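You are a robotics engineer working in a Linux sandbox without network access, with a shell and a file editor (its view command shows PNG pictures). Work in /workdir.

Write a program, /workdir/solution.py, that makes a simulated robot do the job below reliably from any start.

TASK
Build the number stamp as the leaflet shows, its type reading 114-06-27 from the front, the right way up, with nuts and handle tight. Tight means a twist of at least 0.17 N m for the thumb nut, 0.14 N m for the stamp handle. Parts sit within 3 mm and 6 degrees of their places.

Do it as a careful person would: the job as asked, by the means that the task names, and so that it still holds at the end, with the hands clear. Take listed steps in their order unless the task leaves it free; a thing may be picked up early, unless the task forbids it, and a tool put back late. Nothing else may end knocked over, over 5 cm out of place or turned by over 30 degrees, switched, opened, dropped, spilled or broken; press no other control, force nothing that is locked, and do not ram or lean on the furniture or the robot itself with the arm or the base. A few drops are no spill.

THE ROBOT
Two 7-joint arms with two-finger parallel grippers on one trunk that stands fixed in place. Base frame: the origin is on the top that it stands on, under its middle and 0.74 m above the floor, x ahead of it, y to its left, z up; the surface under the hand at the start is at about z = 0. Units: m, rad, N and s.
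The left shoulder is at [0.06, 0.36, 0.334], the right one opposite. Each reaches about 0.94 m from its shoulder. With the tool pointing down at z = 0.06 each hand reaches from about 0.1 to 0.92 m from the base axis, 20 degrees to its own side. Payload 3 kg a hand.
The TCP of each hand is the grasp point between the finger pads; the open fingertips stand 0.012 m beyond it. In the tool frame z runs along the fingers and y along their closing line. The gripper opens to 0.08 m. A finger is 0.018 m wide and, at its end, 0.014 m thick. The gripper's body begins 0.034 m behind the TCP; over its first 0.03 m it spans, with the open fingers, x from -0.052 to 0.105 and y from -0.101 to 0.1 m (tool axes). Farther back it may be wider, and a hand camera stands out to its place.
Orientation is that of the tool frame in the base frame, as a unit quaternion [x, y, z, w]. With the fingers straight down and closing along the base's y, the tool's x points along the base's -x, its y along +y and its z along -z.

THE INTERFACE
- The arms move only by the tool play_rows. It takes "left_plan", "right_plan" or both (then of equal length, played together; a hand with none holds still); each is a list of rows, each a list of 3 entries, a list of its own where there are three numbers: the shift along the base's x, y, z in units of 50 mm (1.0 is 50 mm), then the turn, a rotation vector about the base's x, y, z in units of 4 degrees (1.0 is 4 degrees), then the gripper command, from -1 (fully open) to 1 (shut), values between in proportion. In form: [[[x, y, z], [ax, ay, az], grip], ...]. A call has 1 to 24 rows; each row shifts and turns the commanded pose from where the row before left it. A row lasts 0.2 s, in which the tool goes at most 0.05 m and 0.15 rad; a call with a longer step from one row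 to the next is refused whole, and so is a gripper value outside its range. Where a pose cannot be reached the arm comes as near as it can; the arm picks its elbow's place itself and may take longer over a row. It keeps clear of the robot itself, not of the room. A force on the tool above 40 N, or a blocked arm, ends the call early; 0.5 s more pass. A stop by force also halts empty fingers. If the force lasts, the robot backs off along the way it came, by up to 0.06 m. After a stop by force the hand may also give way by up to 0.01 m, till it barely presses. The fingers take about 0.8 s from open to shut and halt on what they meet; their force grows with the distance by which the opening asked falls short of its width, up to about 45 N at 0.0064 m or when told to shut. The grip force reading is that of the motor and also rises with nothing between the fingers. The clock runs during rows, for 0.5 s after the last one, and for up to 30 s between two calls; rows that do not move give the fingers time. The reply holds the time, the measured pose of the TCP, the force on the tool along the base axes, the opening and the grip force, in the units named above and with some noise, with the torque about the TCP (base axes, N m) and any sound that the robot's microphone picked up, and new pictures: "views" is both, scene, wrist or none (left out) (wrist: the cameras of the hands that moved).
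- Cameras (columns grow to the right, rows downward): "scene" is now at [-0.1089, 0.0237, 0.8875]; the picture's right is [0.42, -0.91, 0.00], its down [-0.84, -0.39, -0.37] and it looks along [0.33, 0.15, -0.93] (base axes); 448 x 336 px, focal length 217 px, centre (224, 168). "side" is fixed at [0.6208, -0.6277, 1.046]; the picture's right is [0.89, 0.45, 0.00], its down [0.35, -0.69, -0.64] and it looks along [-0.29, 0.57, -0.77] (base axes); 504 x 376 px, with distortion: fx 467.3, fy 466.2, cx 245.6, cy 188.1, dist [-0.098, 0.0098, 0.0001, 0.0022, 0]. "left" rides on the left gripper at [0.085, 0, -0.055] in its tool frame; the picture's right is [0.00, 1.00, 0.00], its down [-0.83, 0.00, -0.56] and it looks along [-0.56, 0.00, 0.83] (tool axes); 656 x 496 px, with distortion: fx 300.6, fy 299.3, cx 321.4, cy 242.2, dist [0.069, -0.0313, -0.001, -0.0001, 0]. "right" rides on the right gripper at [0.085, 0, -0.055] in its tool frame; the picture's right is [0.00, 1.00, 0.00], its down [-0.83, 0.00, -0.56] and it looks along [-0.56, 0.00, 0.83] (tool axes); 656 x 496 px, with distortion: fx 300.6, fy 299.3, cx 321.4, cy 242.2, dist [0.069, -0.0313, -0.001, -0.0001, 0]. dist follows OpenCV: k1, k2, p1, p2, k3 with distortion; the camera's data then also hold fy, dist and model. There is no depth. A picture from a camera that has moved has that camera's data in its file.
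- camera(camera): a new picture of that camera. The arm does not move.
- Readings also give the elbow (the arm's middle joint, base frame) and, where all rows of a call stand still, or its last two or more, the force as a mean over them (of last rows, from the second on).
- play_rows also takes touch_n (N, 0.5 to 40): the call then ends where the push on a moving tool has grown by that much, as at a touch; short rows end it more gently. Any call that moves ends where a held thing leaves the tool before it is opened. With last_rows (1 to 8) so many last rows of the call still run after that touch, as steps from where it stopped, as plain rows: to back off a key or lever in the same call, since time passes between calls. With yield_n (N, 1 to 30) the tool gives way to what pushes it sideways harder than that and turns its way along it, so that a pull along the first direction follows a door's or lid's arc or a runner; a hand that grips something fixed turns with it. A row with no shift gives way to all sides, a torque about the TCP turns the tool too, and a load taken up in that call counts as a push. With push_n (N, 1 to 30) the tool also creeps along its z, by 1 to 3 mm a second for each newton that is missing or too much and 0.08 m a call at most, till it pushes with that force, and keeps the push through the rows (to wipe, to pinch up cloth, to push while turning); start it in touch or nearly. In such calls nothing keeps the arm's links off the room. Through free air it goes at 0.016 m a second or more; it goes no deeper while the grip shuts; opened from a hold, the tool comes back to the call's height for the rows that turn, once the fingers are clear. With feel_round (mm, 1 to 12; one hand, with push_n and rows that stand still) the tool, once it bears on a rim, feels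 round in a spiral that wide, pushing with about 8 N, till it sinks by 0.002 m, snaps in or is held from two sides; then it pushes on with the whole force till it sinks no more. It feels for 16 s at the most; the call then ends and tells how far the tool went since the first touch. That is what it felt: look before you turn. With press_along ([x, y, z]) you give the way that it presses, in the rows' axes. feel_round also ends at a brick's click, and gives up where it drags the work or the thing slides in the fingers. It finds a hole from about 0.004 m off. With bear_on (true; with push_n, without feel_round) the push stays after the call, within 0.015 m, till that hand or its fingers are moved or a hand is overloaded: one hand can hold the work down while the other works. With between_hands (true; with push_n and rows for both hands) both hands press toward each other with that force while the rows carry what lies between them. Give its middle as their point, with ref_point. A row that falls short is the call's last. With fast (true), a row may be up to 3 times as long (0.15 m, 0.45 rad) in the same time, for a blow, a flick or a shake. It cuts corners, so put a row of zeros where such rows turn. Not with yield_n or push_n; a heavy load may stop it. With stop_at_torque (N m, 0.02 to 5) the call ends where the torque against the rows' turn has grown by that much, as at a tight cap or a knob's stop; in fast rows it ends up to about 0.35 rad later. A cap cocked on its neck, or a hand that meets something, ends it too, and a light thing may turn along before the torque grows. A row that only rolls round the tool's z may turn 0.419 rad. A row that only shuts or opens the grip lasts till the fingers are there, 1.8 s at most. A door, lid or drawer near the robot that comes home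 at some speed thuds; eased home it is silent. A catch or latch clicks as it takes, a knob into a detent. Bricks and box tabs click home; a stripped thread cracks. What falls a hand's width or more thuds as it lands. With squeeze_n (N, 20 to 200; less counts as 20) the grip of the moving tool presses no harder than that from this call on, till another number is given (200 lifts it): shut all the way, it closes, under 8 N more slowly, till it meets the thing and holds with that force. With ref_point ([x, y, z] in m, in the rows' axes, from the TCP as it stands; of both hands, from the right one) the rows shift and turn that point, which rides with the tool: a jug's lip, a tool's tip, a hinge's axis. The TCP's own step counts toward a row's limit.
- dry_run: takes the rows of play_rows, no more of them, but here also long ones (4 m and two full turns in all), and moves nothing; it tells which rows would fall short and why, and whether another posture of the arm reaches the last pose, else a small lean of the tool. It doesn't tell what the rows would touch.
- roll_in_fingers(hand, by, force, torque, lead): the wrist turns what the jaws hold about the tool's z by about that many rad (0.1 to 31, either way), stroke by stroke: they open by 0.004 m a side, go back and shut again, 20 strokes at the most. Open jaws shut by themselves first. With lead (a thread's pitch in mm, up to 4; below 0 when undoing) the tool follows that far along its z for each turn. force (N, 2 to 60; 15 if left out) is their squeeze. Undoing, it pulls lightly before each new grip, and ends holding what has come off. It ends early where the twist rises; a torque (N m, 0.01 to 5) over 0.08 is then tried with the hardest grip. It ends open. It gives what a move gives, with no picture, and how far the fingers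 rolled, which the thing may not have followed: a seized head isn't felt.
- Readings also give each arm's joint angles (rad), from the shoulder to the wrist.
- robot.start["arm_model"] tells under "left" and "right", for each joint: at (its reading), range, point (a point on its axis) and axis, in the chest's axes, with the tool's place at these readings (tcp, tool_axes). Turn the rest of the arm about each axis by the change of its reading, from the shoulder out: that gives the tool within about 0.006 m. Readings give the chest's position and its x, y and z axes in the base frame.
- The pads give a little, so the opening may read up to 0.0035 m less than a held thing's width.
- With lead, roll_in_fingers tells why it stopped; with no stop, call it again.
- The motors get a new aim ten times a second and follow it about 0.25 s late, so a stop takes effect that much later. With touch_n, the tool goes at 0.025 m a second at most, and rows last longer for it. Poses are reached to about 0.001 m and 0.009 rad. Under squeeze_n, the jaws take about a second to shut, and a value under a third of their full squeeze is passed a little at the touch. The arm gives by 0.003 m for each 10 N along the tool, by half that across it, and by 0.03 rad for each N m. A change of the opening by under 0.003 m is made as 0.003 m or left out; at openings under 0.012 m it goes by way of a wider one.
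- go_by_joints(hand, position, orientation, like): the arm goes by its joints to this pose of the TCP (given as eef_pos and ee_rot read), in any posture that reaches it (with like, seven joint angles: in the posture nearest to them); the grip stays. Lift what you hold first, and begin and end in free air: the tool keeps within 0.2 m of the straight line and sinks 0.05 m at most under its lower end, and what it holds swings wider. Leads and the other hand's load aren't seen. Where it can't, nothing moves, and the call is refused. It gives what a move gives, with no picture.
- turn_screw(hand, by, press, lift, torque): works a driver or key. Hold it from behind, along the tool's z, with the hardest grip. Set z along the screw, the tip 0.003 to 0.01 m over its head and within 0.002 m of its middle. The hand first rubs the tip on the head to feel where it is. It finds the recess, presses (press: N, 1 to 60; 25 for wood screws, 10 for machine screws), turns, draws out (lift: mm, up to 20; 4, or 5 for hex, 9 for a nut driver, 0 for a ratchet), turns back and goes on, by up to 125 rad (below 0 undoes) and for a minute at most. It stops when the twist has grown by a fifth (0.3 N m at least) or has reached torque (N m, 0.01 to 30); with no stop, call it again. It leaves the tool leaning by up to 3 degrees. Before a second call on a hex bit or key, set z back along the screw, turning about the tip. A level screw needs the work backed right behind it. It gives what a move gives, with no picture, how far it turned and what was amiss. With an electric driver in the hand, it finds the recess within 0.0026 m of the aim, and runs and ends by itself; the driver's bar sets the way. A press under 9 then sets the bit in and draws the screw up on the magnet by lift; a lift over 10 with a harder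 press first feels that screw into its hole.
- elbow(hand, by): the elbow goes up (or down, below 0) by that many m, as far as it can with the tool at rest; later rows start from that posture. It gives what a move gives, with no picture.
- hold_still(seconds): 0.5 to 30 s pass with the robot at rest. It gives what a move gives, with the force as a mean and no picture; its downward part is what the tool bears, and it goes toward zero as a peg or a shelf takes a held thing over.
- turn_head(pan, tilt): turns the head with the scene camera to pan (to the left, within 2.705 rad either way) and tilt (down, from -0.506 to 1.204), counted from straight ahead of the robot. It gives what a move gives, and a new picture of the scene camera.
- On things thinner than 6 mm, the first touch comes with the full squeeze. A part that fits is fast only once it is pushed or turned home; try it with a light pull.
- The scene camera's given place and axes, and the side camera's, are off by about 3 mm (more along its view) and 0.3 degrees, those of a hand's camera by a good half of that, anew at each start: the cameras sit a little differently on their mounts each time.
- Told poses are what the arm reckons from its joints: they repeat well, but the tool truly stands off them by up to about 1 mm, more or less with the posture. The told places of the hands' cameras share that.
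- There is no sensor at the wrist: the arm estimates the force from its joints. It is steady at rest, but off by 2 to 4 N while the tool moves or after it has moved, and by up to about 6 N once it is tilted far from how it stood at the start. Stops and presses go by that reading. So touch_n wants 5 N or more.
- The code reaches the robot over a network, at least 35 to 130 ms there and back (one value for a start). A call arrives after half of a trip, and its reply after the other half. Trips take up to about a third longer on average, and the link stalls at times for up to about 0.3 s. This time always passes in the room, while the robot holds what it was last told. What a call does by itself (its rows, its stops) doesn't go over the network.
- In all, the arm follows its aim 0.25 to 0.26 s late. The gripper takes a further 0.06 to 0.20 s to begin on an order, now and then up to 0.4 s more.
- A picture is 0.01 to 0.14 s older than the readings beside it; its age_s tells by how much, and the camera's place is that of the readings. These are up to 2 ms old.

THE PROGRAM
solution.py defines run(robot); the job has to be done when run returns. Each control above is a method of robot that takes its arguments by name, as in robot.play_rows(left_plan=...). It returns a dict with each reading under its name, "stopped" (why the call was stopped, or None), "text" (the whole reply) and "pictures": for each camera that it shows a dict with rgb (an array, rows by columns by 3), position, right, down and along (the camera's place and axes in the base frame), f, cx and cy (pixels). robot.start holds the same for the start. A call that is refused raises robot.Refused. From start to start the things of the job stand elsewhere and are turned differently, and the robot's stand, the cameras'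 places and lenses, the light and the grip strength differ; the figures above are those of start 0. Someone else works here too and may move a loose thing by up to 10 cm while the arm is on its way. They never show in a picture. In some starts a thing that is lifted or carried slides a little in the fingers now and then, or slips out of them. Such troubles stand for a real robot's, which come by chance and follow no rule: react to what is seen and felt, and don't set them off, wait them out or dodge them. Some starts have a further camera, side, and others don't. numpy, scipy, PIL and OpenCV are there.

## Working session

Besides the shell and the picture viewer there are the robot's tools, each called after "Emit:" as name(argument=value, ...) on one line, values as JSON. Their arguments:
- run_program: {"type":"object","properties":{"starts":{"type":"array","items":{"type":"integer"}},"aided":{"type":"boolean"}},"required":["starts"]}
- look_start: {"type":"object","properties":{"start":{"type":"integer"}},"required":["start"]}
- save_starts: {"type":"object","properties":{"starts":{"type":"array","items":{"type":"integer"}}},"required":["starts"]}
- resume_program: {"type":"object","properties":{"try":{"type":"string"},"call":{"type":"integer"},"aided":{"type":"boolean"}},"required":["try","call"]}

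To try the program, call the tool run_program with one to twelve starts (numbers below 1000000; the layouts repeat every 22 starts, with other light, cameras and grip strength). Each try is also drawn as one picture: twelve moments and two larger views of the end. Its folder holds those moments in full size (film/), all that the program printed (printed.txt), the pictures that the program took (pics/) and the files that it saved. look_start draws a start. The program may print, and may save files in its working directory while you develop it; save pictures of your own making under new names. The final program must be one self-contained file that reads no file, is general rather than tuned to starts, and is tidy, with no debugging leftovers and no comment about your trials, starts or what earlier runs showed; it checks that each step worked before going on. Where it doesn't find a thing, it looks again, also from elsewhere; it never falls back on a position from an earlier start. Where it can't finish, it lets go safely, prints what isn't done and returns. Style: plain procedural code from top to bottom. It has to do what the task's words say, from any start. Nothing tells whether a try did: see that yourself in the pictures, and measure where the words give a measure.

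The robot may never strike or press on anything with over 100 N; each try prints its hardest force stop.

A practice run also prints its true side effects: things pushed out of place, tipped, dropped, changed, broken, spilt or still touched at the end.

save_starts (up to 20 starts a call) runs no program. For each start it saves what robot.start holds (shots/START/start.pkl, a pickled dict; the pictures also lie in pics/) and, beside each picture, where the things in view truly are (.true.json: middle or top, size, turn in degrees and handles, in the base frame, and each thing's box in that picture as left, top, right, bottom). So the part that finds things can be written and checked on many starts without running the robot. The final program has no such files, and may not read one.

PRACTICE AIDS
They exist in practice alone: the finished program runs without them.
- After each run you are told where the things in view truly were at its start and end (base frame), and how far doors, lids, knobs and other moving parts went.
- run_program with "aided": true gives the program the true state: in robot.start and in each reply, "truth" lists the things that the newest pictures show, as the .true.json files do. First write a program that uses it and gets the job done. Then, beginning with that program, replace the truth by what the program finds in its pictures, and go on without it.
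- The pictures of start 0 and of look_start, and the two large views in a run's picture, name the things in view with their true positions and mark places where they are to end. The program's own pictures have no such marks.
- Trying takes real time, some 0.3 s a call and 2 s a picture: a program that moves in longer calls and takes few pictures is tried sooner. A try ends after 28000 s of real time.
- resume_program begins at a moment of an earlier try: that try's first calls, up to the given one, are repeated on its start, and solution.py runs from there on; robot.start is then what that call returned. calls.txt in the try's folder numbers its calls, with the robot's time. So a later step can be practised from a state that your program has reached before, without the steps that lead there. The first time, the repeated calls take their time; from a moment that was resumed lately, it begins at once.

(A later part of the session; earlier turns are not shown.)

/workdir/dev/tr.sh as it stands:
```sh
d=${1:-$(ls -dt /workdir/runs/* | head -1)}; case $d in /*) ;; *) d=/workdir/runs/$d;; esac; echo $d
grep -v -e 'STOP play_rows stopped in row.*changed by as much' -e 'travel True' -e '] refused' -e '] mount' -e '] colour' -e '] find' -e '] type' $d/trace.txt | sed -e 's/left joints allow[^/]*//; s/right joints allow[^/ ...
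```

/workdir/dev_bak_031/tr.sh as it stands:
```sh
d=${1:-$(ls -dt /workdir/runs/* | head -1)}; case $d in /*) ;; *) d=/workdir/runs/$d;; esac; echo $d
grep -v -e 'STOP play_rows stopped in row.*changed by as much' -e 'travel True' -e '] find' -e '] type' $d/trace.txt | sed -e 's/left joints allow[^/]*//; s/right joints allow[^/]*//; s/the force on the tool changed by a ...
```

Emit:
run_program(starts=[100,101,102,103,104,105])

```text
start 100: the program ran to its end; ended at 1078 s after 849 calls; force stops 0; side effects: none; picture: runs/038_start100/film.png
truly, at the start (base frame, m): stamp frame middle [0.119, -0.09, 0.023], turned 92.0 degrees; number type middle [0.334, 0.402, 0.023], turned -93.0 degrees; number type middle [0.387, 0.353, 0.023], turned -93.0 degrees; number type middle [0.273, 0.314, 0.023], turned -93.0 degrees; dash type middle [0.393, 0.445, 0.023], turned -93.0 degrees; number type middle [0.281, 0.452, 0.023], turned -93.0 degrees; number type middle [0.329, 0.31, 0.023], turned -93.0 degrees; dash type middle [0.276, 0.36, 0.023], turned -93.0 degrees; number type middle [0.39, 0.399, 0.023], turned -93.0 degrees; number type middle [0.337, 0.448, 0.023], turned -93.0 degrees; stamp cover middle [0.432, -0.295, 0.008], turned -86.0 degrees; thumb nut middle [0.32, 0.021, 0.008], turned -85.0 degrees; thumb nut middle [0.337, -0.088, 0.008], turned 146.0 degrees; stamp handle middle [0.302, -0.343, 0.018], turned 105.0 degrees; stamp leaflet middle [0.552, 0.147, 0.133], turned -91.0 degrees; spare type middle [0.385, 0.307, 0.023], turned -93.0 degrees
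truly, at the end (base frame, m): stamp frame middle [0.238, 0.1, 0.04], turned -90.0 degrees; number type middle [0.244, 0.172, 0.033], turned -90.0 degrees; number type middle [0.244, 0.154, 0.033], turned -89.0 degrees; number type middle [0.245, 0.136, 0.033], turned -89.0 degrees; dash type middle [0.245, 0.064, 0.033], turned -89.0 degrees; number type middle [0.245, 0.1, 0.033], turned -89.0 degrees; number type middle [0.245, 0.082, 0.033], turned -89.0 degrees; dash type middle [0.245, 0.118, 0.033], turned -89.0 degrees; number type middle [0.246, 0.046, 0.033], turned -90.0 degrees; number type middle [0.246, 0.028, 0.033], turned -89.0 degrees; stamp cover middle [0.244, 0.1, 0.058], turned 90.0 degrees; thumb nut middle [0.246, 0.0, 0.064], turned 74.0 degrees; thumb nut middle [0.245, 0.2, 0.064], turned -17.0 degrees; stamp handle middle [0.244, 0.1, 0.078], turned 137.0 degrees
The stamp is built and reads 114-06-27.

start 101: the program ran to its end; ended at 1440 s after 883 calls; force stops 0; side effects: none; picture: runs/038_start101/film.png
truly, at the start (base frame, m): stamp frame middle [0.32, -0.519, 0.023], turned -179.0 degrees; number type middle [0.347, 0.094, 0.023], turned -71.0 degrees; number type middle [0.415, 0.068, 0.023], turned -71.0 degrees; number type middle [0.323, -0.011, 0.023], turned -71.0 degrees; dash type middle [0.385, 0.156, 0.023], turned -71.0 degrees; number type middle [0.279, 0.12, 0.023], turned -71.0 degrees; number type middle [0.376, 0.007, 0.023], turned -71.0 degrees; dash type middle [0.309, 0.032, 0.023], turned -71.0 degrees; number type middle [0.4, 0.112, 0.023], turned -71.0 degrees; number type middle [0.332, 0.138, 0.023], turned -71.0 degrees; stamp cover middle [0.43, -0.313, 0.008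], turned -97.0 degrees; thumb nut middle [0.299, -0.25, 0.008], turned 76.0 degrees; thumb nut middle [0.366, -0.272, 0.008], turned -54.0 degrees; stamp handle middle [0.36, -0.394, 0.018], turned -62.0 degrees; stamp leaflet middle [0.581, -0.205, 0.133], turned -92.0 degrees; cover rest middle [0.29, -0.39, 0.006], turned -90.0 degrees
truly, at the end (base frame, m): stamp frame middle [0.238, -0.099, 0.04], turned -90.0 degrees; number type middle [0.245, -0.027, 0.033], turned -90.0 degrees; number type middle [0.245, -0.046, 0.033], turned -90.0 degrees; number type middle [0.245, -0.064, 0.033], turned -90.0 degrees; dash type middle [0.245, -0.135, 0.033], turned -90.0 degrees; number type middle [0.245, -0.1, 0.033], turned -90.0 degrees; number type middle [0.245, -0.117, 0.033], turned -90.0 degrees; dash type middle [0.245, -0.082, 0.033], turned -90.0 degrees; number type middle [0.245, -0.154, 0.033], turned -90.0 degrees; number type middle [0.245, -0.172, 0.033], turned -90.0 degrees; stamp cover middle [0.245, -0.101, 0.059], turned -101.0 degrees; thumb nut middle [0.336, -0.288, 0.012], turned 58.0 degrees; thumb nut middle [0.37, -0.272, 0.008], turned -55.0 degrees; stamp handle middle [0.36, -0.394, 0.018], turned -62.0 degrees
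Not done: the cover, the nuts and the handle are not fitted.

start 102: the program ran to its end; ended at 1488 s after 1079 calls; force stops 0; side effects: none; picture: runs/038_start102/film.png
truly, at the start (base frame, m): stamp frame middle [0.132, -0.158, 0.023], turned 134.0 degrees; number type middle [0.306, 0.417, 0.023], turned -68.0 degrees; number type middle [0.375, 0.395, 0.023], turned -68.0 degrees; number type middle [0.288, 0.31, 0.023], turned -68.0 degrees; dash type middle [0.341, 0.48, 0.023], turned -68.0 degrees; number type middle [0.237, 0.439, 0.023], turned -68.0 degrees; number type middle [0.34, 0.331, 0.023], turned -68.0 degrees; dash type middle [0.271, 0.353, 0.023], turned -68.0 degrees; number type middle [0.358, 0.437, 0.023], turned -68.0 degrees; number type middle [0.289, 0.459, 0.023], turned -68.0 degrees; stamp cover middle [0.304, -0.132, 0.02], turned -89.0 degrees; thumb nut middle [0.4, 0.029, 0.008], turned 36.0 degrees; thumb nut middle [0.409, -0.023, 0.008], turned 1.0 degrees; stamp handle middle [0.461, -0.142, 0.018], turned -128.0 degrees; stamp leaflet middle [0.589, 0.162, 0.133], turned -93.0 degrees; spare type middle [0.323, 0.374, 0.023], turned -68.0 degrees
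truly, at the end (base frame, m): stamp frame middle [0.238, 0.1, 0.04], turned -90.0 degrees; number type middle [0.245, 0.172, 0.033], turned -91.0 degrees; number type middle [0.245, 0.154, 0.033], turned -91.0 degrees; number type middle [0.244, 0.136, 0.033], turned -90.0 degrees; dash type middle [0.244, 0.064, 0.033], turned -90.0 degrees; number type middle [0.244, 0.1, 0.033], turned -89.0 degrees; number type middle [0.244, 0.082, 0.033], turned -89.0 degrees; dash type middle [0.244, 0.118, 0.033], turned -90.0 degrees; number type middle [0.245, 0.046, 0.033], turned -90.0 degrees; number type middle [0.245, 0.028, 0.033], turned -90.0 degrees; stamp cover middle [0.245, 0.1, 0.058], turned -90.0 degrees; thumb nut middle [0.245, 0.0, 0.064], turned 22.0 degrees; thumb nut middle [0.245, 0.2, 0.064], turned -161.0 degrees; stamp handle middle [0.245, 0.1, 0.078], turned -131.0 degrees
The stamp is built and reads 114-06-27.

start 103: the program ran to its end; ended at 764 s after 508 calls; force stops 0; side effects: none; picture: runs/038_start103/film.png
truly, at the start (base frame, m): stamp frame middle [0.484, -0.459, 0.023], turned 70.0 degrees; number type middle [0.353, 0.191, 0.023], turned -107.0 degrees; number type middle [0.394, 0.131, 0.023], turned -107.0 degrees; number type middle [0.273, 0.119, 0.023], turned -107.0 degrees; dash type middle [0.42, 0.219, 0.023], turned -107.0 degrees; number type middle [0.313, 0.251, 0.023], turned -107.0 degrees; number type middle [0.327, 0.103, 0.023], turned -107.0 degrees; dash type middle [0.287, 0.163, 0.023], turned -107.0 degrees; number type middle [0.407, 0.175, 0.023], turned -107.0 degrees; number type middle [0.366, 0.235, 0.023], turned -107.0 degrees; stamp cover middle [0.226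, -0.204, 0.012], turned 177.0 degrees; thumb nut middle [0.442, -0.14, 0.008], turned 116.0 degrees; thumb nut middle [0.359, -0.321, 0.008], turned -99.0 degrees; stamp handle middle [0.343, -0.462, 0.018], turned -154.0 degrees; stamp leaflet middle [0.591, 0.019, 0.133], turned -88.0 degrees; cover rest middle [0.29, -0.34, 0.006], turned -90.0 degrees
truly, at the end (base frame, m): stamp frame middle [0.238, -0.051, 0.04], turned -90.0 degrees; number type middle [0.245, 0.021, 0.033], turned -90.0 degrees; number type middle [0.245, 0.003, 0.033], turned -90.0 degrees; number type middle [0.246, -0.015, 0.033], turned -91.0 degrees; dash type middle [0.245, -0.087, 0.033], turned -91.0 degrees; number type middle [0.245, -0.051, 0.033], turned -90.0 degrees; number type middle [0.245, -0.068, 0.033], turned -89.0 degrees; dash type middle [0.246, -0.033, 0.033], turned -90.0 degrees; number type middle [0.245, -0.105, 0.033], turned -90.0 degrees; number type middle [0.245, -0.123, 0.033], turned -90.0 degrees; stamp cover middle [0.37, -0.096, 0.008], turned 91.0 degrees; thumb nut middle [0.442, -0.14, 0.008], turned 116.0 degrees; thumb nut middle [0.359, -0.321, 0.008], turned -99.0 degrees; stamp handle middle [0.343, -0.462, 0.018], turned -154.0 degrees
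Not done: the cover, the nuts and the handle are not fitted.

start 104: the program ran to its end; ended at 856 s after 695 calls; force stops 1, the hardest at 40 N; side effects: none; picture: runs/038_start104/film.png
truly, at the start (base frame, m): stamp frame middle [0.035, -0.154, 0.023], turned 171.0 degrees; number type middle [0.294, 0.246, 0.023], turned -70.0 degrees; number type middle [0.362, 0.221, 0.023], turned -70.0 degrees; number type middle [0.272, 0.14, 0.023], turned -70.0 degrees; dash type middle [0.331, 0.308, 0.023], turned -70.0 degrees; number type middle [0.225, 0.27, 0.023], turned -70.0 degrees; number type middle [0.325, 0.159, 0.023], turned -70.0 degrees; dash type middle [0.257, 0.184, 0.023], turned -70.0 degrees; number type middle [0.346, 0.265, 0.023], turned -70.0 degrees; number type middle [0.278, 0.289, 0.023], turned -70.0 degrees; stamp cover middle [0.344, -0.023, 0.008], turned -85.0 degrees; thumb nut middle [0.271, -0.118, 0.008], turned -105.0 degrees; thumb nut middle [0.309, -0.236, 0.008], turned -76.0 degrees; stamp handle middle [0.281, -0.382, 0.018], turned 1.0 degrees; stamp leaflet middle [0.534, 0.027, 0.133], turned -92.0 degrees; cover rest middle [0.24, -0.24, 0.006], turned -90.0 degrees
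truly, at the end (base frame, m): stamp frame middle [0.188, 0.05, 0.04], turned -90.0 degrees; number type middle [0.194, 0.121, 0.033], turned -90.0 degrees; number type middle [0.194, 0.103, 0.033], turned -90.0 degrees; number type middle [0.194, 0.085, 0.033], turned -90.0 degrees; dash type middle [0.195, 0.014, 0.033], turned -89.0 degrees; number type middle [0.195, 0.049, 0.033], turned -90.0 degrees; number type middle [0.195, 0.032, 0.033], turned -89.0 degrees; dash type middle [0.195, 0.068, 0.033], turned -90.0 degrees; number type middle [0.195, -0.004, 0.033], turned -90.0 degrees; number type middle [0.196, -0.023, 0.033], turned -90.0 degrees; stamp cover middle [0.196, 0.049, 0.058], turned -90.0 degrees; thumb nut middle [0.194, 0.15, 0.064], turned 82.0 degrees; thumb nut middle [0.196, -0.05, 0.064], turned 30.0 degrees; stamp handle middle [0.196, 0.049, 0.078], turned 16.0 degrees
The stamp is built and reads 114-06-27.

start 105: the program ran to its end; ended at 827 s after 492 calls; force stops 0; side effects: none; picture: runs/038_start105/film.png
truly, at the start (base frame, m): stamp frame middle [0.378, -0.035, 0.023], turned 116.0 degrees; number type middle [0.257, 0.336, 0.023], turned -97.0 degrees; number type middle [0.307, 0.284, 0.023], turned -97.0 degrees; number type middle [0.19, 0.252, 0.023], turned -97.0 degrees; dash type middle [0.318, 0.375, 0.023], turned -97.0 degrees; number type middle [0.207, 0.389, 0.023], turned -97.0 degrees; number type middle [0.246, 0.245, 0.023], turned -97.0 degrees; dash type middle [0.196, 0.297, 0.023], turned -97.0 degrees; number type middle [0.312, 0.329, 0.023], turned -97.0 degrees; number type middle [0.262, 0.382, 0.023], turned -97.0 degrees; stamp cover middle [0.183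, -0.179, 0.015], turned -99.0 degrees; thumb nut middle [0.431, -0.19, 0.008], turned -76.0 degrees; thumb nut middle [0.402, -0.241, 0.008], turned -108.0 degrees; stamp handle middle [0.411, -0.322, 0.018], turned -147.0 degrees; stamp leaflet middle [0.594, 0.058, 0.133], turned -87.0 degrees; type rack middle [0.254, 0.313, 0.008], turned -97.0 degrees
truly, at the end (base frame, m): stamp frame middle [0.238, 0.001, 0.04], turned -90.0 degrees; number type middle [0.245, 0.072, 0.033], turned -90.0 degrees; number type middle [0.245, 0.055, 0.033], turned -90.0 degrees; number type middle [0.245, 0.037, 0.033], turned -91.0 degrees; dash type middle [0.318, 0.375, 0.023], turned -97.0 degrees; number type middle [0.207, 0.388, 0.023], turned -97.0 degrees; number type middle [0.246, 0.245, 0.023], turned -97.0 degrees; dash type middle [0.198, 0.315, 0.023], turned 99.0 degrees; number type middle [0.312, 0.329, 0.023], turned -97.0 degrees; number type middle [0.262, 0.382, 0.023], turned -97.0 degrees; stamp cover middle [0.183, -0.179, 0.015], turned -99.0 degrees; thumb nut middle [0.431, -0.19, 0.008], turned -76.0 degrees; thumb nut middle [0.402, -0.241, 0.008], turned -108.0 degrees; stamp handle middle [0.411, -0.322, 0.018], turned -147.0 degrees
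Not done: the type '-06-27', the cover, the nuts and the handle are not fitted.
```

```bash
cd /workdir/dev && cat > t.sh <<'EOF'
sh /workdir/dev/tr.sh $1 | grep -v -e '] hunt' -e '] down' -e '] err' -e 'at grasp' -e 'seated type.*True' | sed -E 's/\[(-?[0-9.]+ ){11}-?[0-9.]+\]//; s/array//g; s/TRUE None//' | cut -c1-${W:-150}
EOF
sh t.sh 038_start101 | tail -n +14; sh t.sh 038_start103 | tail -n +12 | head -50;  sh t.sh 038_start105 | head -50
```

```text
[194 310] inspect frame [54, 55, 56, 57] 1.91 0.82 [316.94 -143.72 23.] 0.0 0 
[194 310] ===== frame None direct left 0.53  48 48 [323.71 -145.53 0.]
[223 351] seated frame True [0.14 -0.74 0.23] [-0.09 -0.12 0.33] 0.97
[223 351] CHECKPOINT frame
[223 351] ===== type 5 1 direct left 0.35  36 36 [347.09 93.85 5.]
[235 361] STOP play_rows stopped in row 5 (left hand): the held thing left the tool; the commanded pose is now the measured one
[235 362] LOST type 5 0.0 [346.5 93.5 84.8]
[250 396] inspect type 5 [71, 72, 73, 74] 0.96 0.71 [347.16 94.23 22.98] 0.0 0 
[250 396] ===== type 5 1 direct left 0.35  36 36 [347.16 94.23 4.98]
[275 427] ===== type 10 1 direct left 0.68  36 30 [415.08 68.79 5.]
[300 451] ===== type 3 4 direct left 0.67  36 30 [323.57 -10.76 5.]
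[314 463] slid? 0.59 0.8 [0.79 -0.38 -1.39] 1.33
[324 473] ===== type 2 - direct left 0.72  36 30 [309.28 32.64 5.]
[348 497] ===== type 0 0 direct left 1.3  36 30 [279.76 119.78 5.]
[372 520] ===== type 7 6 direct left 0.73  36 30 [376.09 7.44 5.]
[396 543] ===== type 8 - direct left 0.89  36 30 [385.67 155.89 5.]
[420 567] ===== type 9 2 direct left 0.77  36 30 [401.17 112.51 5.]
[444 590] ===== type 4 7 direct left 1.2  36 30 [333.25 137.91 5.]
[468 615] CHECKPOINT type
[468 615] ===== cover None direct left 4.91  22 22 [430.32 -313.77 0.]
[484 639] slid? 0.35 0.46 [1.06 -0.3 4.65] 1.29
[499 648] STOP play_rows stopped in row 5 (left hand): it sank and bears again, or is held from two sides; the commanded pose is now the measured one
[499 663] felt [246.8 -101.4 82.3] F [-0.8 0.2 0.8] M [-0.26, 0.0, -0.02] open 4.3 grip 32.8 | / the left tool went since the first touch: [0.0012, 0.
[511 673] seated cover False [-1.44 -0.56 0.51] [-0.21 -0.29 -0.16] 0.42
[528 709] inspect cover [143, 144, 145, 146] 0.9 0.57 [219.52 -102.33 24.51] 165.33 0 
[554 755] inspect cover [154, 155, 156, 157] 0.97 0.59 [243.56 -90.77 36.52] 154.93 0 
[554 755] no plan cover 
[568 790] inspect cover [161, 162, 163, 164] 1.04 0.71 [227.08 -96.62 14.99] 150.23 0 
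[568 790] no plan cover 
[582 824] inspect cover [168, 169, 170, 171] 0.83 0.42 [224.39 -103.23 19.5] 160.42 0 
[607 869] inspect cover [179, 180, 181, 182] 1.07 0.5 [222.77 -95.12 17.2] 180.0 0 
[607 869] no plan cover 
[621 902] inspect cover [186, 187, 188, 189] 0.89 0.68 [227.03 -102.62 16.47] 144.34 0 
[645 946] inspect cover [197, 198, 199, 200] 1.08 0.57 [247.75 -111.29 38.88] 168.82 0 
[645 946] no plan cover 
[660 979] inspect cover [204, 205, 206, 207] 0.83 0.54 [221.59 -103.04 36.01] 111.41 0 
[684 1026] inspect cover [215, 216, 217, 218] 1.08 0.76 [246.35 -99.35 24.76] 180.0 0 
[684 1026] no plan cover 
[698 1061] inspect cover [222, 223, 224, 225] 0.97 0.74 [245.28 -100.34 50.67] 180.0 0 
[722 1105] inspect cover [233, 234, 235, 236] 1.0 0.59 [223.3 -100.36 16.9] 177.25 0 
[722 1105] no plan cover 
[736 1138] inspect cover [240, 241, 242, 243] 0.97 0.76 [245.24 -100.34 50.45] 180.0 0 
[761 1184] inspect cover [251, 252, 253, 254] 1.03 0.72 [227.09 -98.42 15.71] 149.7 0 
[761 1184] no plan cover 
[775 1218] inspect cover [258, 259, 260, 261] 1.06 0.8 [245.49 -100.23 50.56] 180.0 0 
[775 1218] no plan cover 
[789 1253] inspect cover [265, 266, 267, 268] 1.04 0.79 [245.32 -100.46 50.39] 180.0 0 
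[789 1253] no plan cover 
[803 1286] inspect cover [272, 273, 274, 275] 0.91 0.59 [226.61 -87.07 8.92] 180.0 0 
[811 1306] inspect cover [276, 277, 278, 279] 0.65 0.39 [285.39 -62.59 23.93] 115.32 0 
[835 1350] inspect cover [287, 288, 289, 290] 1.0 0.58 [245.2 -91.67 34.25] 145.67 0 
[835 1350] no plan cover 
[851 1385] inspect cover [294, 295, 296, 297] 0.9 0.69 [244.98 -100.28 50.77] 180.0 0 
[875 1430] inspect cover [305, 306, 307, 308] 1.0 0.73 [246.7 -92.93 50.38] 180.0 0 
[875 1430] no plan cover 
[875 1430] RESULT the cover, the nuts and the handle are not fitted
[205 226] slid? 0.59 0.83 [1.04 -0.23 0.33] 2.14
[212 234] ===== type 7 6 direct left 0.9  36 30 [328.05 102.55 5.]
[239 263] ===== type 8 - relay 0->0 left 0.88  36 36 [420.07 219.33 5.]
[258 289] ===== type 8 - direct left 0.74  36 30 [380.68 -20.1 0.]
[282 310] ===== type 9 2 direct left 0.84  36 30 [406.76 175.31 5.]
[306 334] ===== type 4 7 direct left 1.32  36 30 [366.83 235.18 5.]
[330 358] CHECKPOINT type
[330 358] ===== cover None relay 18->0 left 2.73  46 46 [225.53 -202.13 3.26]
[345 374] STOP go_by_joints stopped (left hand): the held thing left the tool; the commanded pose is now the measured one
[345 377] LOST cover 0.0 [355.8 -176.9 84.2]
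[362 412] inspect cover [89, 90, 91, 92] 2.04 0.51 [369.53 -95.75 -2.] 180.0 0 
[362 412] no plan cover 
[376 447] inspect cover [96, 97, 98, 99] 1.96 0.64 [369.85 -95.87 -2.] 180.0 0 
[376 447] no plan cover 
[390 481] inspect cover [103, 104, 105, 106] 1.94 0.67 [369.85 -96.19 -2.] 180.0 0 
[390 481] no plan cover 
[404 516] inspect cover [110, 111, 112, 113] 1.91 0.65 [370. -96.38 -2.] 180.0 0 
[404 516] no plan cover 
[418 550] inspect cover [117, 118, 119, 120] 1.99 0.64 [369.9 -96.1 -2.] 180.0 0 
[418 550] no plan cover 
[432 584] inspect cover [124, 125, 126, 127] 1.98 0.7 [369.79 -96.19 -2.] 180.0 0 
[432 584] no plan cover 
[446 619] inspect cover [131, 132, 133, 134] 1.91 0.69 [369.79 -96.18 -2.] 180.0 0 
[446 619] no plan cover 
[460 652] inspect cover [138, 139, 140, 141] 1.94 0.68 [369.76 -96.4 -2.] 180.0 0 
[460 652] no plan cover 
[474 687] inspect cover [145, 146, 147, 148] 1.96 0.7 [369.8 -96.03 -2.] 180.0 0 
[474 687] no plan cover 
[488 721] inspect cover [152, 153, 154, 155] 1.92 0.6 [369.76 -95.5 -2.] 180.0 0 
[488 721] no plan cover 
[502 755] inspect cover [159, 160, 161, 162] 1.95 0.63 [369.9 -96.38 -2.] 180.0 0 
[502 755] no plan cover 
[502 755] RESULT the cover, the nuts and the handle are not fitted
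/workdir/runs/038_start105
[41 65] CHECKPOINT survey
[41 65] ===== frame None direct left 0.64  48 48 [371.56 -38.08 0.]
[72 99] STOP play_rows stopped in row 5 (left hand): it sank and bears again, or is held from two sides; the commanded pose is now the measured one
[72 102] felt [244.4 0.3 36.6] F [-1.7 1.2 -3.] M [0.05, -0.41, 0.18] open 31.9 grip 38.6 | / the left tool went since the first touch: [0.0001, 0.000
[75 105] seated frame True [0.24 0.65 -0.] [-0.12 -0.41 0.12] 0.83
[75 105] CHECKPOINT frame
[75 105] ===== type 5 1 direct left 3.2  36 36 [257.55 336.5 5.]
[84 116] ===== type 5 1 direct left 3.4  36 36 [257.55 336.5 5.]
[93 128] ===== type 5 1 direct left 4.28  36 30 [257.55 336.5 5.]
[103 144] ===== type 5 1 direct left 4.38  36 30 [257.55 336.5 5.]
[112 155] ===== type 5 1 relay 0->0 right 3.88  30 30 [257.55 336.5 5.]
[130 185] slid? 0.62 0.73 [0.3 -0.08 1.55] 0.25
[135 192] ===== type 5 1 direct right 0.3  36 36 [360.24 0.57 0.]
[159 217] ===== type 10 1 direct right 1.29  36 30 [306.59 283.44 5.]
[185 244] ===== type 3 4 relay 0->0 left 3.58  36 36 [189.64 251.81 5.]
[197 265] ===== type 3 4 relay 0->0 right 3.59  30 30 [189.64 251.81 5.]
[220 302] ===== type 3 4 direct right 0.69  36 30 [359.82 0.35 0.]
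[244 327] ===== type 2 - relay 0->0 left 5.15  30 30 [195.52 297.64 5.]
[254 347] out of reach
[254 347] ===== type 2 - relay 0->0 right 5.21  30 30 [195.42 297.54 5.]
[264 368] out of reach
[264 368] ===== type 2 - relay 0->0 left 7.09  30 30 [195.21 297.16 5.]
[279 393] STOP go_by_joints stopped (left hand): the held thing left the tool; the commanded pose is now the measured one
[279 395] LOST type 2 0.0 [218. 260.7 115.4]
[297 435] inspect type 2 [59, 60, 61] 1.29 0.8 [197.21 314.66 21.35] 87.66 0 
[297 435] ===== type 2 - relay 88->90 left 5.86  36 36 [203.52 297.82 20.62]
[307 472] ===== type 2 - relay 88->90 left 6.07  36 36 [203.52 297.82 20.62]
[318 503] no plan type 2 
[342 575] inspect type 2 [65, 66, 67] 1.34 0.82 [197.34 314.58 22.02] 86.24 0 
[342 575] ===== type 2 - relay 86->90 left 5.73  36 36 [203.27 297.63 20.84]
[353 615] ===== type 2 - relay 86->90 left 5.94  36 36 [203.27 297.63 20.84]
[362 644] no plan type 2 
[389 720] inspect type 2 [71, 72, 73] 1.37 0.81 [197.63 314.58 22.32] 87.28 0 
[389 720] ===== type 2 - relay 87->90 left 4.78  30 36 [203.76 297.68 21.47]
[400 760] ===== type 2 - relay 87->90 left 5.2  30 36 [203.76 297.68 21.47]
[408 789] no plan type 2 
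[408 789] RESULT the type '-06-27', the cover, the nuts and the handle are not fitted
```

```bash
cd /workdir/dev && grep -n -e 'cover' -e refused /workdir/runs/038_start101/trace.txt | sed -n 1,14p | cut -c1-260; grep -e refused -e '=====' -e STOP -e 'no route' /workdir/runs/038_start105/trace.txt | sed -E 's/\[(-?[0-9.]+ +){11}-?[0-9.]+ *\]//; s/  */ /g' | cut -c1-200 | head -50; ls /workdir/runs/038_start101 | head -8; ls /workdir/runs/038_start101/film; ls /workdir/dev
```

```text
8:[33 35] find cover [(array([ 430., -314.,    0.]), np.float32(0.8), 0.46), (array([ 427., -341.,    0.]), np.float32(0.48), 0.39), (array([ 433., -288.,    0.]), np.float32(0.52), 0.37)]
40:[98 170] refused right [ 0.66 -0.15 -0.    2.82 -0.11  0.64 -0.3 ] [ 0.  -0.9  0.   1.9  0.   1.7 -0.3] [ 329. -160.  136.] [ 310. -360.  722.]
45:[146 247] refused right [ 0.75 -0.22 -0.02  2.89 -0.1   0.64 -0.22] [ 0.  -0.9  0.   1.9  0.   1.7 -0.3] [ 294. -155.  136.] [ 310. -360.  722.]
47:[178 276] refused left [ 0.67 -0.18 -0.19  2.24 -0.17  0.88  0.58] [ 0.  -0.9  0.   1.9  0.   1.7 -0.3] [538. 126. 368.] [310. 360. 722.]
51:[194 310] refused right [ 0.7  -0.2  -0.    2.87 -0.09  0.64 -0.27] [ 0.  -0.9  0.   1.9  0.   1.7 -0.3] [ 308. -159.  136.] [ 310. -360.  722.]
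119:[468 615] ===== cover None direct left 4.91 [-0.  -1.   0.   0.  -1.   0.   0.   0.  -0.   0.  -1.  20.8] 22 22 [ 430.32 -313.77    0.  ]
134:[511 673] seated cover False [-1.44 -0.56  0.51] [-0.21 -0.29 -0.16] 0.42
135:[512 676] refused left [ 0.46 -0.11 -0.48  2.52 -0.04  1.02  0.53] [ 0.  -0.9  0.   1.9  0.   1.7 -0.3] [451. 368. 199.] [310. 360. 722.]
136:[520 689] hunt cover 0 [140, 141, 142] [(0.84, array([220., -86.,  32.]))]
137:[528 709] inspect cover [143, 144, 145, 146] 0.9 0.57 [ 219.52 -102.33   24.51] 165.33 0 TRUE None
138:[544 733] hunt cover 1 [147, 148, 149, 150, 151, 152, 153] [(0.7, array([215., -94.,  24.]))]
139:[554 755] inspect cover [154, 155, 156, 157] 0.97 0.59 [243.56 -90.77  36.52] 154.93 0 TRUE None
140:[554 755] no plan cover [ -0.    -0.91   0.42 240.38  -1.    -0.    -0.02 -90.66   0.02  -0.42  -0.91  43.31]
141:[560 770] hunt cover 0 [158, 159, 160] [(0.94, array([213., -85.,  29.])), (0.39, array([ 197., -288.,   18.]))]
[4 5] refused left [-0.31 -0.33 -0.01 2.39 -0. 1.08 -0.32] [ 0. -0.9 0. 1.9 0. 1.7 -0.3] [480. 499. 345.] [310. 360. 722.]
[41 65] ===== frame None direct left 0.64 48 48 [371.56 -38.08 0. ]
[63 93] STOP play_rows stopped in row 3 (left hand): the force on the tool changed by as much as was asked; the commanded pose now lies on the row's line, as far along as the tool got
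[71 98] STOP play_rows stopped in row 3 (left hand): the force on the tool changed by as much as was asked; the commanded pose now lies on the row's line, as far along as the tool got
[72 99] STOP play_rows stopped in row 5 (left hand): it sank and bears again, or is held from two sides; the commanded pose is now the measured one
[75 105] ===== type 5 1 direct left 3.2 [ 0.98 -0. 0.17 0. -0. -1. -0. 0. 0.17 0. -0.98 31.38] 36 36 [257.55 336.5 5. ]
[76 108] refused left [ 1.14 0.17 -0.04 2.7 0.02 0.28 -0.49] [-0.31 0.08 0.05 2.83 -2.65 -0.34 -2.42] [245. -0. 77.] [258. 336. 96.]
[77 110] refused left [ 0.43 0.13 -0.01 2.76 -1.34 -0.04 -1.43] [-0.31 0.08 0.05 2.83 -2.65 -0.34 -2.42] [362. 124. 96.] [258. 336. 96.]
[78 112] refused left [ 0.08 0.1 0. 2.8 -1.99 -0.19 -1.93] [-0.31 0.08 0.05 2.83 -2.65 -0.34 -2.42] [333. 223. 94.] [258. 336. 96.]
[79 114] refused left [-0.04 0.09 -0.06 2.82 -2.28 -0.27 -2.22] [-0.31 0.08 0.05 2.83 -2.65 -0.34 -2.42] [301. 278. 94.] [258. 336. 96.]
[81 115] refused left [-0.12 -0.05 -0.16 2.71 -2.49 -0.48 -2.43] [-0.31 0.08 0.05 2.83 -2.65 -0.34 -2.42] [341. 328. 163.] [258. 336. 96.]
[83 116] refused left [-0.12 -0.09 -0.13 2.72 -2.61 -0.51 -2.31] [-0.31 0.08 0.05 2.83 -2.65 -0.34 -2.42] [321. 330. 166.] [258. 336. 96.]
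[84 116] ===== type 5 1 direct left 3.4 36 36 [257.55 336.5 5. ]
[85 119] refused left [-0.12 -0.09 -0.12 2.72 -2.61 -0.51 -2.31] [-0.51 0.08 0.27 2.82 -2.7 -0.33 0.78] [321. 330. 166.] [258. 336. 96.]
[86 122] refused left [-0.21 -0. -0.04 2.77 -2.65 -0.42 -0.76] [-0.51 0.08 0.27 2.82 -2.7 -0.33 0.78] [291. 337. 127.] [258. 336. 96.]
[87 124] refused left [-0.19 0.04 -0.06 2.8 -2.65 -0.38 -0.03] [-0.51 0.08 0.27 2.82 -2.7 -0.33 0.78] [274. 338. 110.] [258. 336. 96.]
[88 125] refused left [-0.16 0.06 -0.09 2.82 -2.64 -0.36 0.34] [-0.51 0.08 0.27 2.82 -2.7 -0.33 0.78] [266. 338. 103.] [258. 336. 96.]
[90 127] refused left [-0.29 0.03 -0.18 2.62 -2.43 -0.13 0.31] [-0.51 0.08 0.27 2.82 -2.7 -0.33 0.78] [417. 456. 137.] [258. 336. 96.]
[92 128] refused left [-0.11 0.04 -0.09 2.72 -2.57 -0.48 0.56] [-0.51 0.08 0.27 2.82 -2.7 -0.33 0.78] [308. 314. 135.] [258. 336. 96.]
[93 128] ===== type 5 1 direct left 4.28 36 30 [257.55 336.5 5. ]
[95 136] refused left [ 0.48 0.1 0.07 2.91 0.41 -0.47 -1.72] [ 0.77 0.17 -0.06 2.83 2.43 -0.44 -3.43] [455. 195. 147.] [258. 336. 97.]
[96 138] refused left [ 0.7 0.13 -0.06 2.88 1.4 -0.44 -2.55] [ 0.77 0.17 -0.06 2.83 2.43 -0.44 -3.43] [404. 316. 124.] [258. 336. 97.]
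[97 140] refused left [ 0.69 0.15 -0.01 2.86 1.89 -0.44 -2.96] [ 0.77 0.17 -0.06 2.83 2.43 -0.44 -3.43] [338. 344. 110.] [258. 336. 97.]
[98 141] refused left [ 0.64 0.15 0.05 2.86 2.13 -0.45 -3.16] [ 0.77 0.17 -0.06 2.83 2.43 -0.44 -3.43] [299. 345. 104.] [258. 336. 97.]
[100 142] refused left [ 0.58 0.08 0.09 2.83 2.31 -0.5 -3.39] [ 0.77 0.17 -0.06 2.83 2.43 -0.44 -3.43] [289. 343. 123.] [258. 336. 97.]
[102 144] refused left [ 0.57 0.07 0.11 2.83 2.45 -0.51 -3.51] [ 0.77 0.17 -0.06 2.83 2.43 -0.44 -3.43] [266. 337. 123.] [258. 336. 97.]
[103 144] ===== type 5 1 direct left 4.38 [ 0.94 -0. -0.34 0. -0. -1. 0. 0. -0.34 0. -0.94 32.35] 36 30 [257.55 336.5 5. ]
[104 146] refused left [ 0.56 0.07 0.11 2.83 2.45 -0.51 -3.52] [ 0.79 0.17 -0.08 2.83 2.44 -0.43 -0.3 ] [266. 337. 123.] [258. 336. 97.]
[105 149] refused left [ 0.67 0.12 0.01 2.83 2.46 -0.48 -1.92] [ 0.79 0.17 -0.08 2.83 2.44 -0.43 -0.3 ] [262. 336. 110.] [258. 336. 97.]
[106 151] refused left [ 0.76 0.15 -0.07 2.82 2.47 -0.46 -1.13] [ 0.79 0.17 -0.08 2.83 2.44 -0.43 -0.3 ] [260. 335. 104.] [258. 336. 97.]
[107 153] refused left [ 0.82 0.16 -0.12 2.82 2.47 -0.44 -0.72] [ 0.79 0.17 -0.08 2.83 2.44 -0.43 -0.3 ] [259. 335. 100.] [258. 336. 97.]
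[109 154] refused left [ 0.82 0.09 -0.15 2.82 2.52 -0.5 -0.53] [ 0.79 0.17 -0.08 2.83 2.44 -0.43 -0.3 ] [258. 336. 118.] [258. 336. 97.]
[111 155] refused left [ 0.81 0.04 -0.15 2.82 2.55 -0.55 -0.56] [ 0.79 0.17 -0.08 2.83 2.44 -0.43 -0.3 ] [258. 336. 133.] [258. 336. 97.]
[112 155] ===== type 5 1 relay 0->0 right 3.88 [ 0. 1. -0. 0. 0.98 -0. -0.17 0. -0.17 0. -0.98 31.38] 30 30 [257.55 336.5 5. ]
[133 187] STOP play_rows stopped in row 9 (right hand): the force on the tool changed by as much as was asked; the commanded pose now lies on the row's line, as far along as the tool got
[135 192] ===== type 5 1 direct right 0.3 [ 1. -0. -0. 0. -0. -1. 0. 0. -0. 0. -1. 30.] 36 36 [360.24 0.57 0. ]
[156 212] STOP play_rows stopped in row 6 (right hand): the force on the tool changed by as much as was asked; the commanded pose now lies on the row's line, as far along as the tool got
[159 217] ===== type 10 1 direct right 1.29 [ 1. -0. -0. 0. -0. -1. 0. 0. -0. 0. -1. 30.] 36 30 [306.59 283.44 5. ]
[182 239] STOP play_rows stopped in row 6 (right hand): the force on the tool changed by as much as was asked; the commanded pose now lies on the row's line, as far along as the tool got
[185 244] ===== type 3 4 relay 0->0 left 3.58 [ 0.94 -0. -0.34 0. -0. -1. 0. 0. -0.34 0. -0.94 32.35] 36 36 [189.64 251.81 5. ]
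[187 253] refused right [ 0.45 -0.13 -0.5 2.55 -0.04 1.02 -0.11] [ 0. -0.9 0. 1.9 0. 1.7 -0.3] [ 435. -374. 192.] [ 310. -360. 722.]
[190 259] refused left [ 0.2 -0.33 0.3 2.9 1.55 0.47 0.29] [ 0.72 0.21 0.44 2.79 2.59 -0.53 -0.01] [387. 186. 184.] [190. 252. 97.]
[191 261] refused left [ 0.43 -0.06 0.4 2.85 2.05 -0.03 0.15] [ 0.72 0.21 0.44 2.79 2.59 -0.53 -0.01] [328. 197. 115.] [190. 252. 97.]
[192 262] refused left [ 0.47 0.08 0.53 2.83 2.29 -0.28 0.1 ] [ 0.72 0.21 0.44 2.79 2.59 -0.53 -0.01] [266. 221. 96.] [190. 252. 97.]
[194 264] refused left [ 0.45 0.11 0.64 2.79 2.61 -0.53 -0.12] [ 0.72 0.21 0.44 2.79 2.59 -0.53 -0.01] [209. 244. 117.] [190. 252. 97.]
[196 265] refused left [ 0.4 0.01 0.6 2.68 2.53 -0.48 -0.22] [ 0.72 0.21 0.44 2.79 2.59 -0.53 -0.01] [285. 195. 149.] [190. 252. 97.]
[197 265] ===== type 3 4 relay 0->0 right 3.59 [ 0. 1. -0. 0. 0.98 -0. -0.17 0. -0.17 0. -0.98 31.38] 30 30 [189.64 251.81 5. ]
[218 297] STOP play_rows stopped in row 9 (right hand): the force on the tool changed by as much as was asked; the commanded pose now lies on the row's line, as far along as the tool got
[220 302] ===== type 3 4 direct right 0.69 [ 1. -0. -0. 0. -0. -1. 0. 0. -0. 0. -1. 30.] 36 30 [359.82 0.35 0. ]
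[241 323] STOP play_rows stopped in row 6 (right hand): the force on the tool changed by as much as was asked; the commanded pose now lies on the row's line, as far along as the tool got
calls.txt
film
film.png
pics
printed.txt
solution.py
state_frame.pkl
state_survey.pkl
00_0s.png
01_35s.png
02_94s.png
03_158s.png
04_225s.png
05_339s.png
06_517s.png
07_709s.png
08_876s.png
09_1026s.png
10_1274s.png
11_1440s.png
chk.py
dbg.py
dl.py
e1.py
e2.py
e3.py
e4.py
e5.py
explib.py
final.py
fitcol.py
geo.py
kin0.py
kin1.py
lib.py
mk.sh
mont.py
p1_base.py
p2_motion.py
p3_vision.py
p4_parts.py
p5_find.py
p5b_hunt.py
p6_plan.py
p7_do.py
p8_hand.py
p9_job.py
resid.py
show.py
sm.sh
t.sh
t1.py
t10.py
t11.py
t12.py
t13.py
t14.py
t15.py
t16.py
t17.py
t18.py
t19.py
t2.py
t20.py
t21.py
t22.py
t23.py
t24.py
t25.py
t26.py
t27.py
t28.py
t29.py
t3.py
t30.py
t31.py
t32.py
t33.py
t34.py
t35.py
t36.py
t37.py
t38.py
t39.py
t4.py
t40.py
t41.py
t42.py
t43.py
t44.py
t45.py
t46.py
t47.py
t48.py
t49.py
t5.py
t50.py
t51.py
t52.py
t53.py
t54.py
t55.py
t6.py
t7.py
t8.py
t9.py
top.py
tr.sh
vis0.py
vw.py
x1.py
x10.py
x11.py
x12.py
x13.py
x2.py
x3.py
x4.py
x5.py
x6.py
x7.py
x8.py
x9.py
xlib.py
xs.py
```

View /workdir/runs/038_start101/film.png

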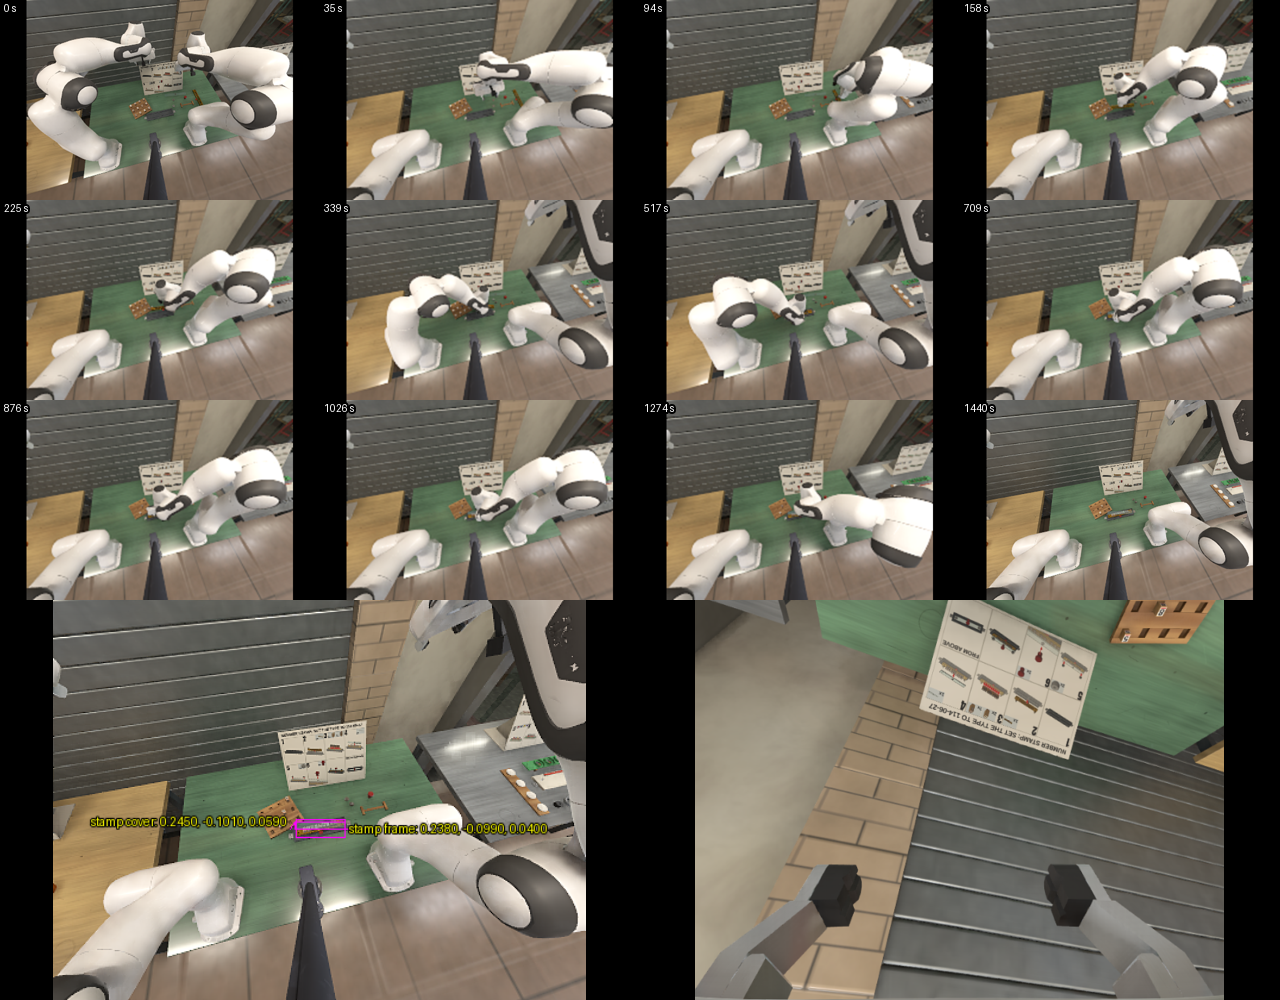

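```bash
cd /workdir/dev && cat vw.py; cat dl.py; sed -n 119,134p /workdir/runs/038_start101/trace.txt | cut -c1-250;  sed -n 30,52p /workdir/runs/038_start101/trace.txt | cut -c1-200
```

```text
from lib import *
# vw.py rundir cols half scale n n n ... : views with the fits drawn
d='/workdir/runs/'+sys.argv[1]; cols=int(sys.argv[2]); half=int(sys.argv[3]); sc=float(sys.argv[4])
fits=[]
if os.path.exists(d+'/fits.pkl'):
    f=open(d+'/fits.pkl','rb')
    while True:
        try: fits.append(pickle.load(f))
        except EOFError: break
ims=[]
for n in map(int,sys.argv[5:]):
    v,state['places']=pickle.load(open(d+'/v%03d.pkl'%n,'rb'))
    items=list({a:(a,U) for a,ns,U in fits if n in ns}.values())
    im=overlay(v,items,sc)[::-1,::-1] if not half else crop(v,items,half,sc,at=carry(v['tool'],[0,0,18]))
    im=im.copy(); cv2.putText(im,str(n),(5,20),0,.7,(255,255,0),2); ims.append(im)
sheet(ims,cols)
from lib import *
def loadv(d,n):
    v,P=pickle.load(open(d+'/v%03d.pkl'%n,'rb')); v['image']=v['image'].astype(np.float32); v.pop('tints',None); return v,P
def drops(runs=('030_start2','030_start13','030_start19')):
    out=[]
    for r in runs:
        d='/workdir/runs/'+r; f=open(d+'/drops.pkl','rb'); L=[]
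        while True:
            try: L.append(pickle.load(f))
            except EOFError: break
        wide=L[-1][3]; taken=[]
        allt=[t for n in wide for t in loadv(d,n)[0]['truth']]
        for name,where,before,ns,bench in L[:-1]:
            ns=ns or wide; P=loadv(d,ns[0])[1]
            cand=[t for n in ns for t in loadv(d,n)[0]['truth'] if kind(name) in t['name'] and 'rack' not in t['name']]+[t for t in allt if kind(name) in t['name'] and 'rack' not in t['name']]
            known=[carry(T,[0,0,18 if kind(k)=='type' else 7.5]) for k,T in P.items() if kind(k)==kind(name)]+taken
            cand=[t for t in cand if all(norm(np.array(t['centre'])*1000-c)>6 for c in known)]
            t=min(cand,key=lambda t:norm(np.array(t['centre'])[:2]*1000-before[:2,3])); c=np.array(t['centre'])*1000; taken.append(c)
            out.append(dict(d=d,name=name,where=where,before=before,ns=ns,bench=bench,t=t,c=c,wide=wide))
    return out
if __name__=='__main__':
    D=drops(); pickle.dump(D,open('/tmp/drops.pkl','wb')); ims=[]
    for i,e in enumerate(D):
        print(i,e['name'],e['where'],'moved %.0f'%norm(e['c'][:2]-e['before'][:2,3]),e['c'],e['t']['tilt'],len(e['ns']))
        vs=[loadv(e['d'],n)[0] for n in e['ns']]; v=max(vs,key=lambda v:is_free(v,project(v,e['c'][None]))[0]*1000-norm(v['eye'][:3,3]-e['c']))
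        im=crop(v,[],45,2,at=e['c']).copy(); cv2.putText(im,str(i),(3,16),0,.55,(255,255,0),2); ims.append(im)
    sheet(ims,7)
[468 615] ===== cover None direct left 4.91 [-0.  -1.   0.   0.  -1.   0.   0.   0.  -0.   0.  -1.  20.8] 22 22 [ 430.32 -313.77    0.  ]
[478 632] at grasp [-0.09 -0.63  0.7 ] [-0.22  0.24  0.04]
[484 639] slid? 0.35 0.46 [ 1.06 -0.3   4.65] 1.29
[490 642] STOP play_rows stopped in row 4 (left hand): the force on the tool changed by as much as was asked; the commanded pose now lies on the row's line, as far along as the tool got
[490 643] down [ 245.6 -100.9   88.6] F [-0.6  0.7  0.5] M [-0.18, -0.19, 0.02] open 4.1 grip 32.8 | left joints allow a turn about the tool's z of: [5.585, -1.571] / stopped in row 4 (left hand): the force on the tool changed by as much as was asked
[490 643] err [ 0.6  -0.05 14.27] [ 0.1  -0.22 -0.11]
[498 646] STOP play_rows stopped in row 4 (left hand): the force on the tool changed by as much as was asked; the commanded pose now lies on the row's line, as far along as the tool got
[498 648] down [ 245.1 -101.3   88.4] F [-0.7 -0.9  0. ] M [-0.11, -0.03, -0.11] open 4.1 grip 33.4 | left joints allow a turn about the tool's z of: [5.585, -1.571] / stopped in row 4 (left hand): the force on the tool changed by as much as was aske
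[498 648] err [ 0.41  0.03 13.96] [-0.36 -0.17 -0.01]
[499 648] STOP play_rows stopped in row 5 (left hand): it sank and bears again, or is held from two sides; the commanded pose is now the measured one
[499 663] felt [ 246.8 -101.4   82.3] F [-0.8  0.2  0.8] M [-0.26, 0.0, -0.02] open 4.3 grip 32.8 | left joints allow a turn about the tool's z of: [5.585, -1.571] / the left tool went since the first touch: [0.0012, 0.0004, -0.0061] / stopped in row
[499 663] err [ 2.11 -0.07  7.86]
[508 669] STOP play_rows stopped in row 6 (left hand): the force on the tool changed by as much as was asked; the commanded pose now lies on the row's line, as far along as the tool got
[508 671] down [ 245.2 -100.3   76. ] F [-0.4  0.8  0.1] M [-0.13, -0.07, -0.05] open 4.3 grip 33.3 | left joints allow a turn about the tool's z of: [5.585, -1.571] / stopped in row 6 (left hand): the force on the tool changed by as much as was aske
[508 671] err [ 0.29 -0.28  0.19] [-0.01  0.37 -0.17]
[511 673] seated cover False [-1.44 -0.56  0.51] [-0.21 -0.29 -0.16] 0.42
[59 79] hunt frame 0 [20, 21, 22] [(2.0, array([ 321., -519.,   25.]))]
[67 98] inspect frame [23, 24, 25, 26] 1.97 0.81 [ 320.68 -518.32   23.  ] 0.0 0 TRUE None
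[67 98] ===== frame None direct right 1.85 [ 1.  -0.  -0.   0.  -0.  -1.   0.   0.  -0.   0.  -1.  19.5] 48 48 [ 320.85 -525.32    0.  ]
[72 116] colour frame 0.33
[77 120] at grasp [-0.8   0.23 -0.  ] [0.22 0.35 0.19]
[82 125] STOP go_by_joints stopped (right hand): the held thing left the tool; the commanded pose is now the measured one
[82 127] LOST frame 0.0 [ 294.8 -143.    87.2]
[89 138] hunt frame 0 [31, 32, 33] [(1.59, array([ 337., -144.,   25.]))]
[97 158] inspect frame [34, 35, 36, 37] 1.66 0.77 [ 333.53 -142.52   25.6 ] 113.81 0 TRUE None
[97 158] ===== frame None drag left 2.99 [ -0.    -1.     0.   100.    -0.1    0.     0.99  -7.96  -0.99   0.    -0.1   26.84] 30.6 30.6 [ 309.71 -141.03   28.5 ]
[98 170] refused right [ 0.66 -0.15 -0.    2.82 -0.11  0.64 -0.3 ] [ 0.  -0.9  0.   1.9  0.   1.7 -0.3] [ 329. -160.  136.] [ 310. -360.  722.]
[108 184] at grasp [ 0.01 -0.48  0.03] [-0.18 -0.01 -0.07]
[137 214] hunt frame 0 [41, 42, 43] [(1.49, array([ 302., -140.,   38.]))]
[145 234] inspect frame [44, 45, 46, 47] 1.47 0.71 [ 302.   -140.36   38.15] 23.25 0 TRUE None
[145 234] ===== frame None drag left 0.84 [ -0.    -1.     0.   100.    -0.98   0.     0.21   0.    -0.21   0.    -0.98  29.  ] 30.6 30.6 [ 299.59 -138.53   14.3 ]
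[146 247] refused right [ 0.75 -0.22 -0.02  2.89 -0.1   0.64 -0.22] [ 0.  -0.9  0.   1.9  0.   1.7 -0.3] [ 294. -155.  136.] [ 310. -360.  722.]
[156 260] at grasp [-0.25  0.84  0.25] [-0.22 -0.23  0.16]
[178 276] refused left [ 0.67 -0.18 -0.19  2.24 -0.17  0.88  0.58] [ 0.  -0.9  0.   1.9  0.   1.7 -0.3] [538. 126. 368.] [310. 360. 722.]
[186 290] hunt frame 0 [51, 52, 53] [(1.95, array([ 316., -144.,   22.]))]
[194 310] inspect frame [54, 55, 56, 57] 1.91 0.82 [ 316.94 -143.72   23.  ] 0.0 0 TRUE None
[194 310] ===== frame None direct left 0.53 [-1.   0.   0.   0.   0.   1.   0.   0.  -0.   0.  -1.  19.5] 48 48 [ 323.71 -145.53    0.  ]
[194 310] refused right [ 0.7  -0.2  -0.    2.87 -0.09  0.64 -0.27] [ 0.  -0.9  0.   1.9  0.   1.7 -0.3] [ 308. -159.  136.] [ 310. -360.  722.]
[202 332] colour frame 0.36
```

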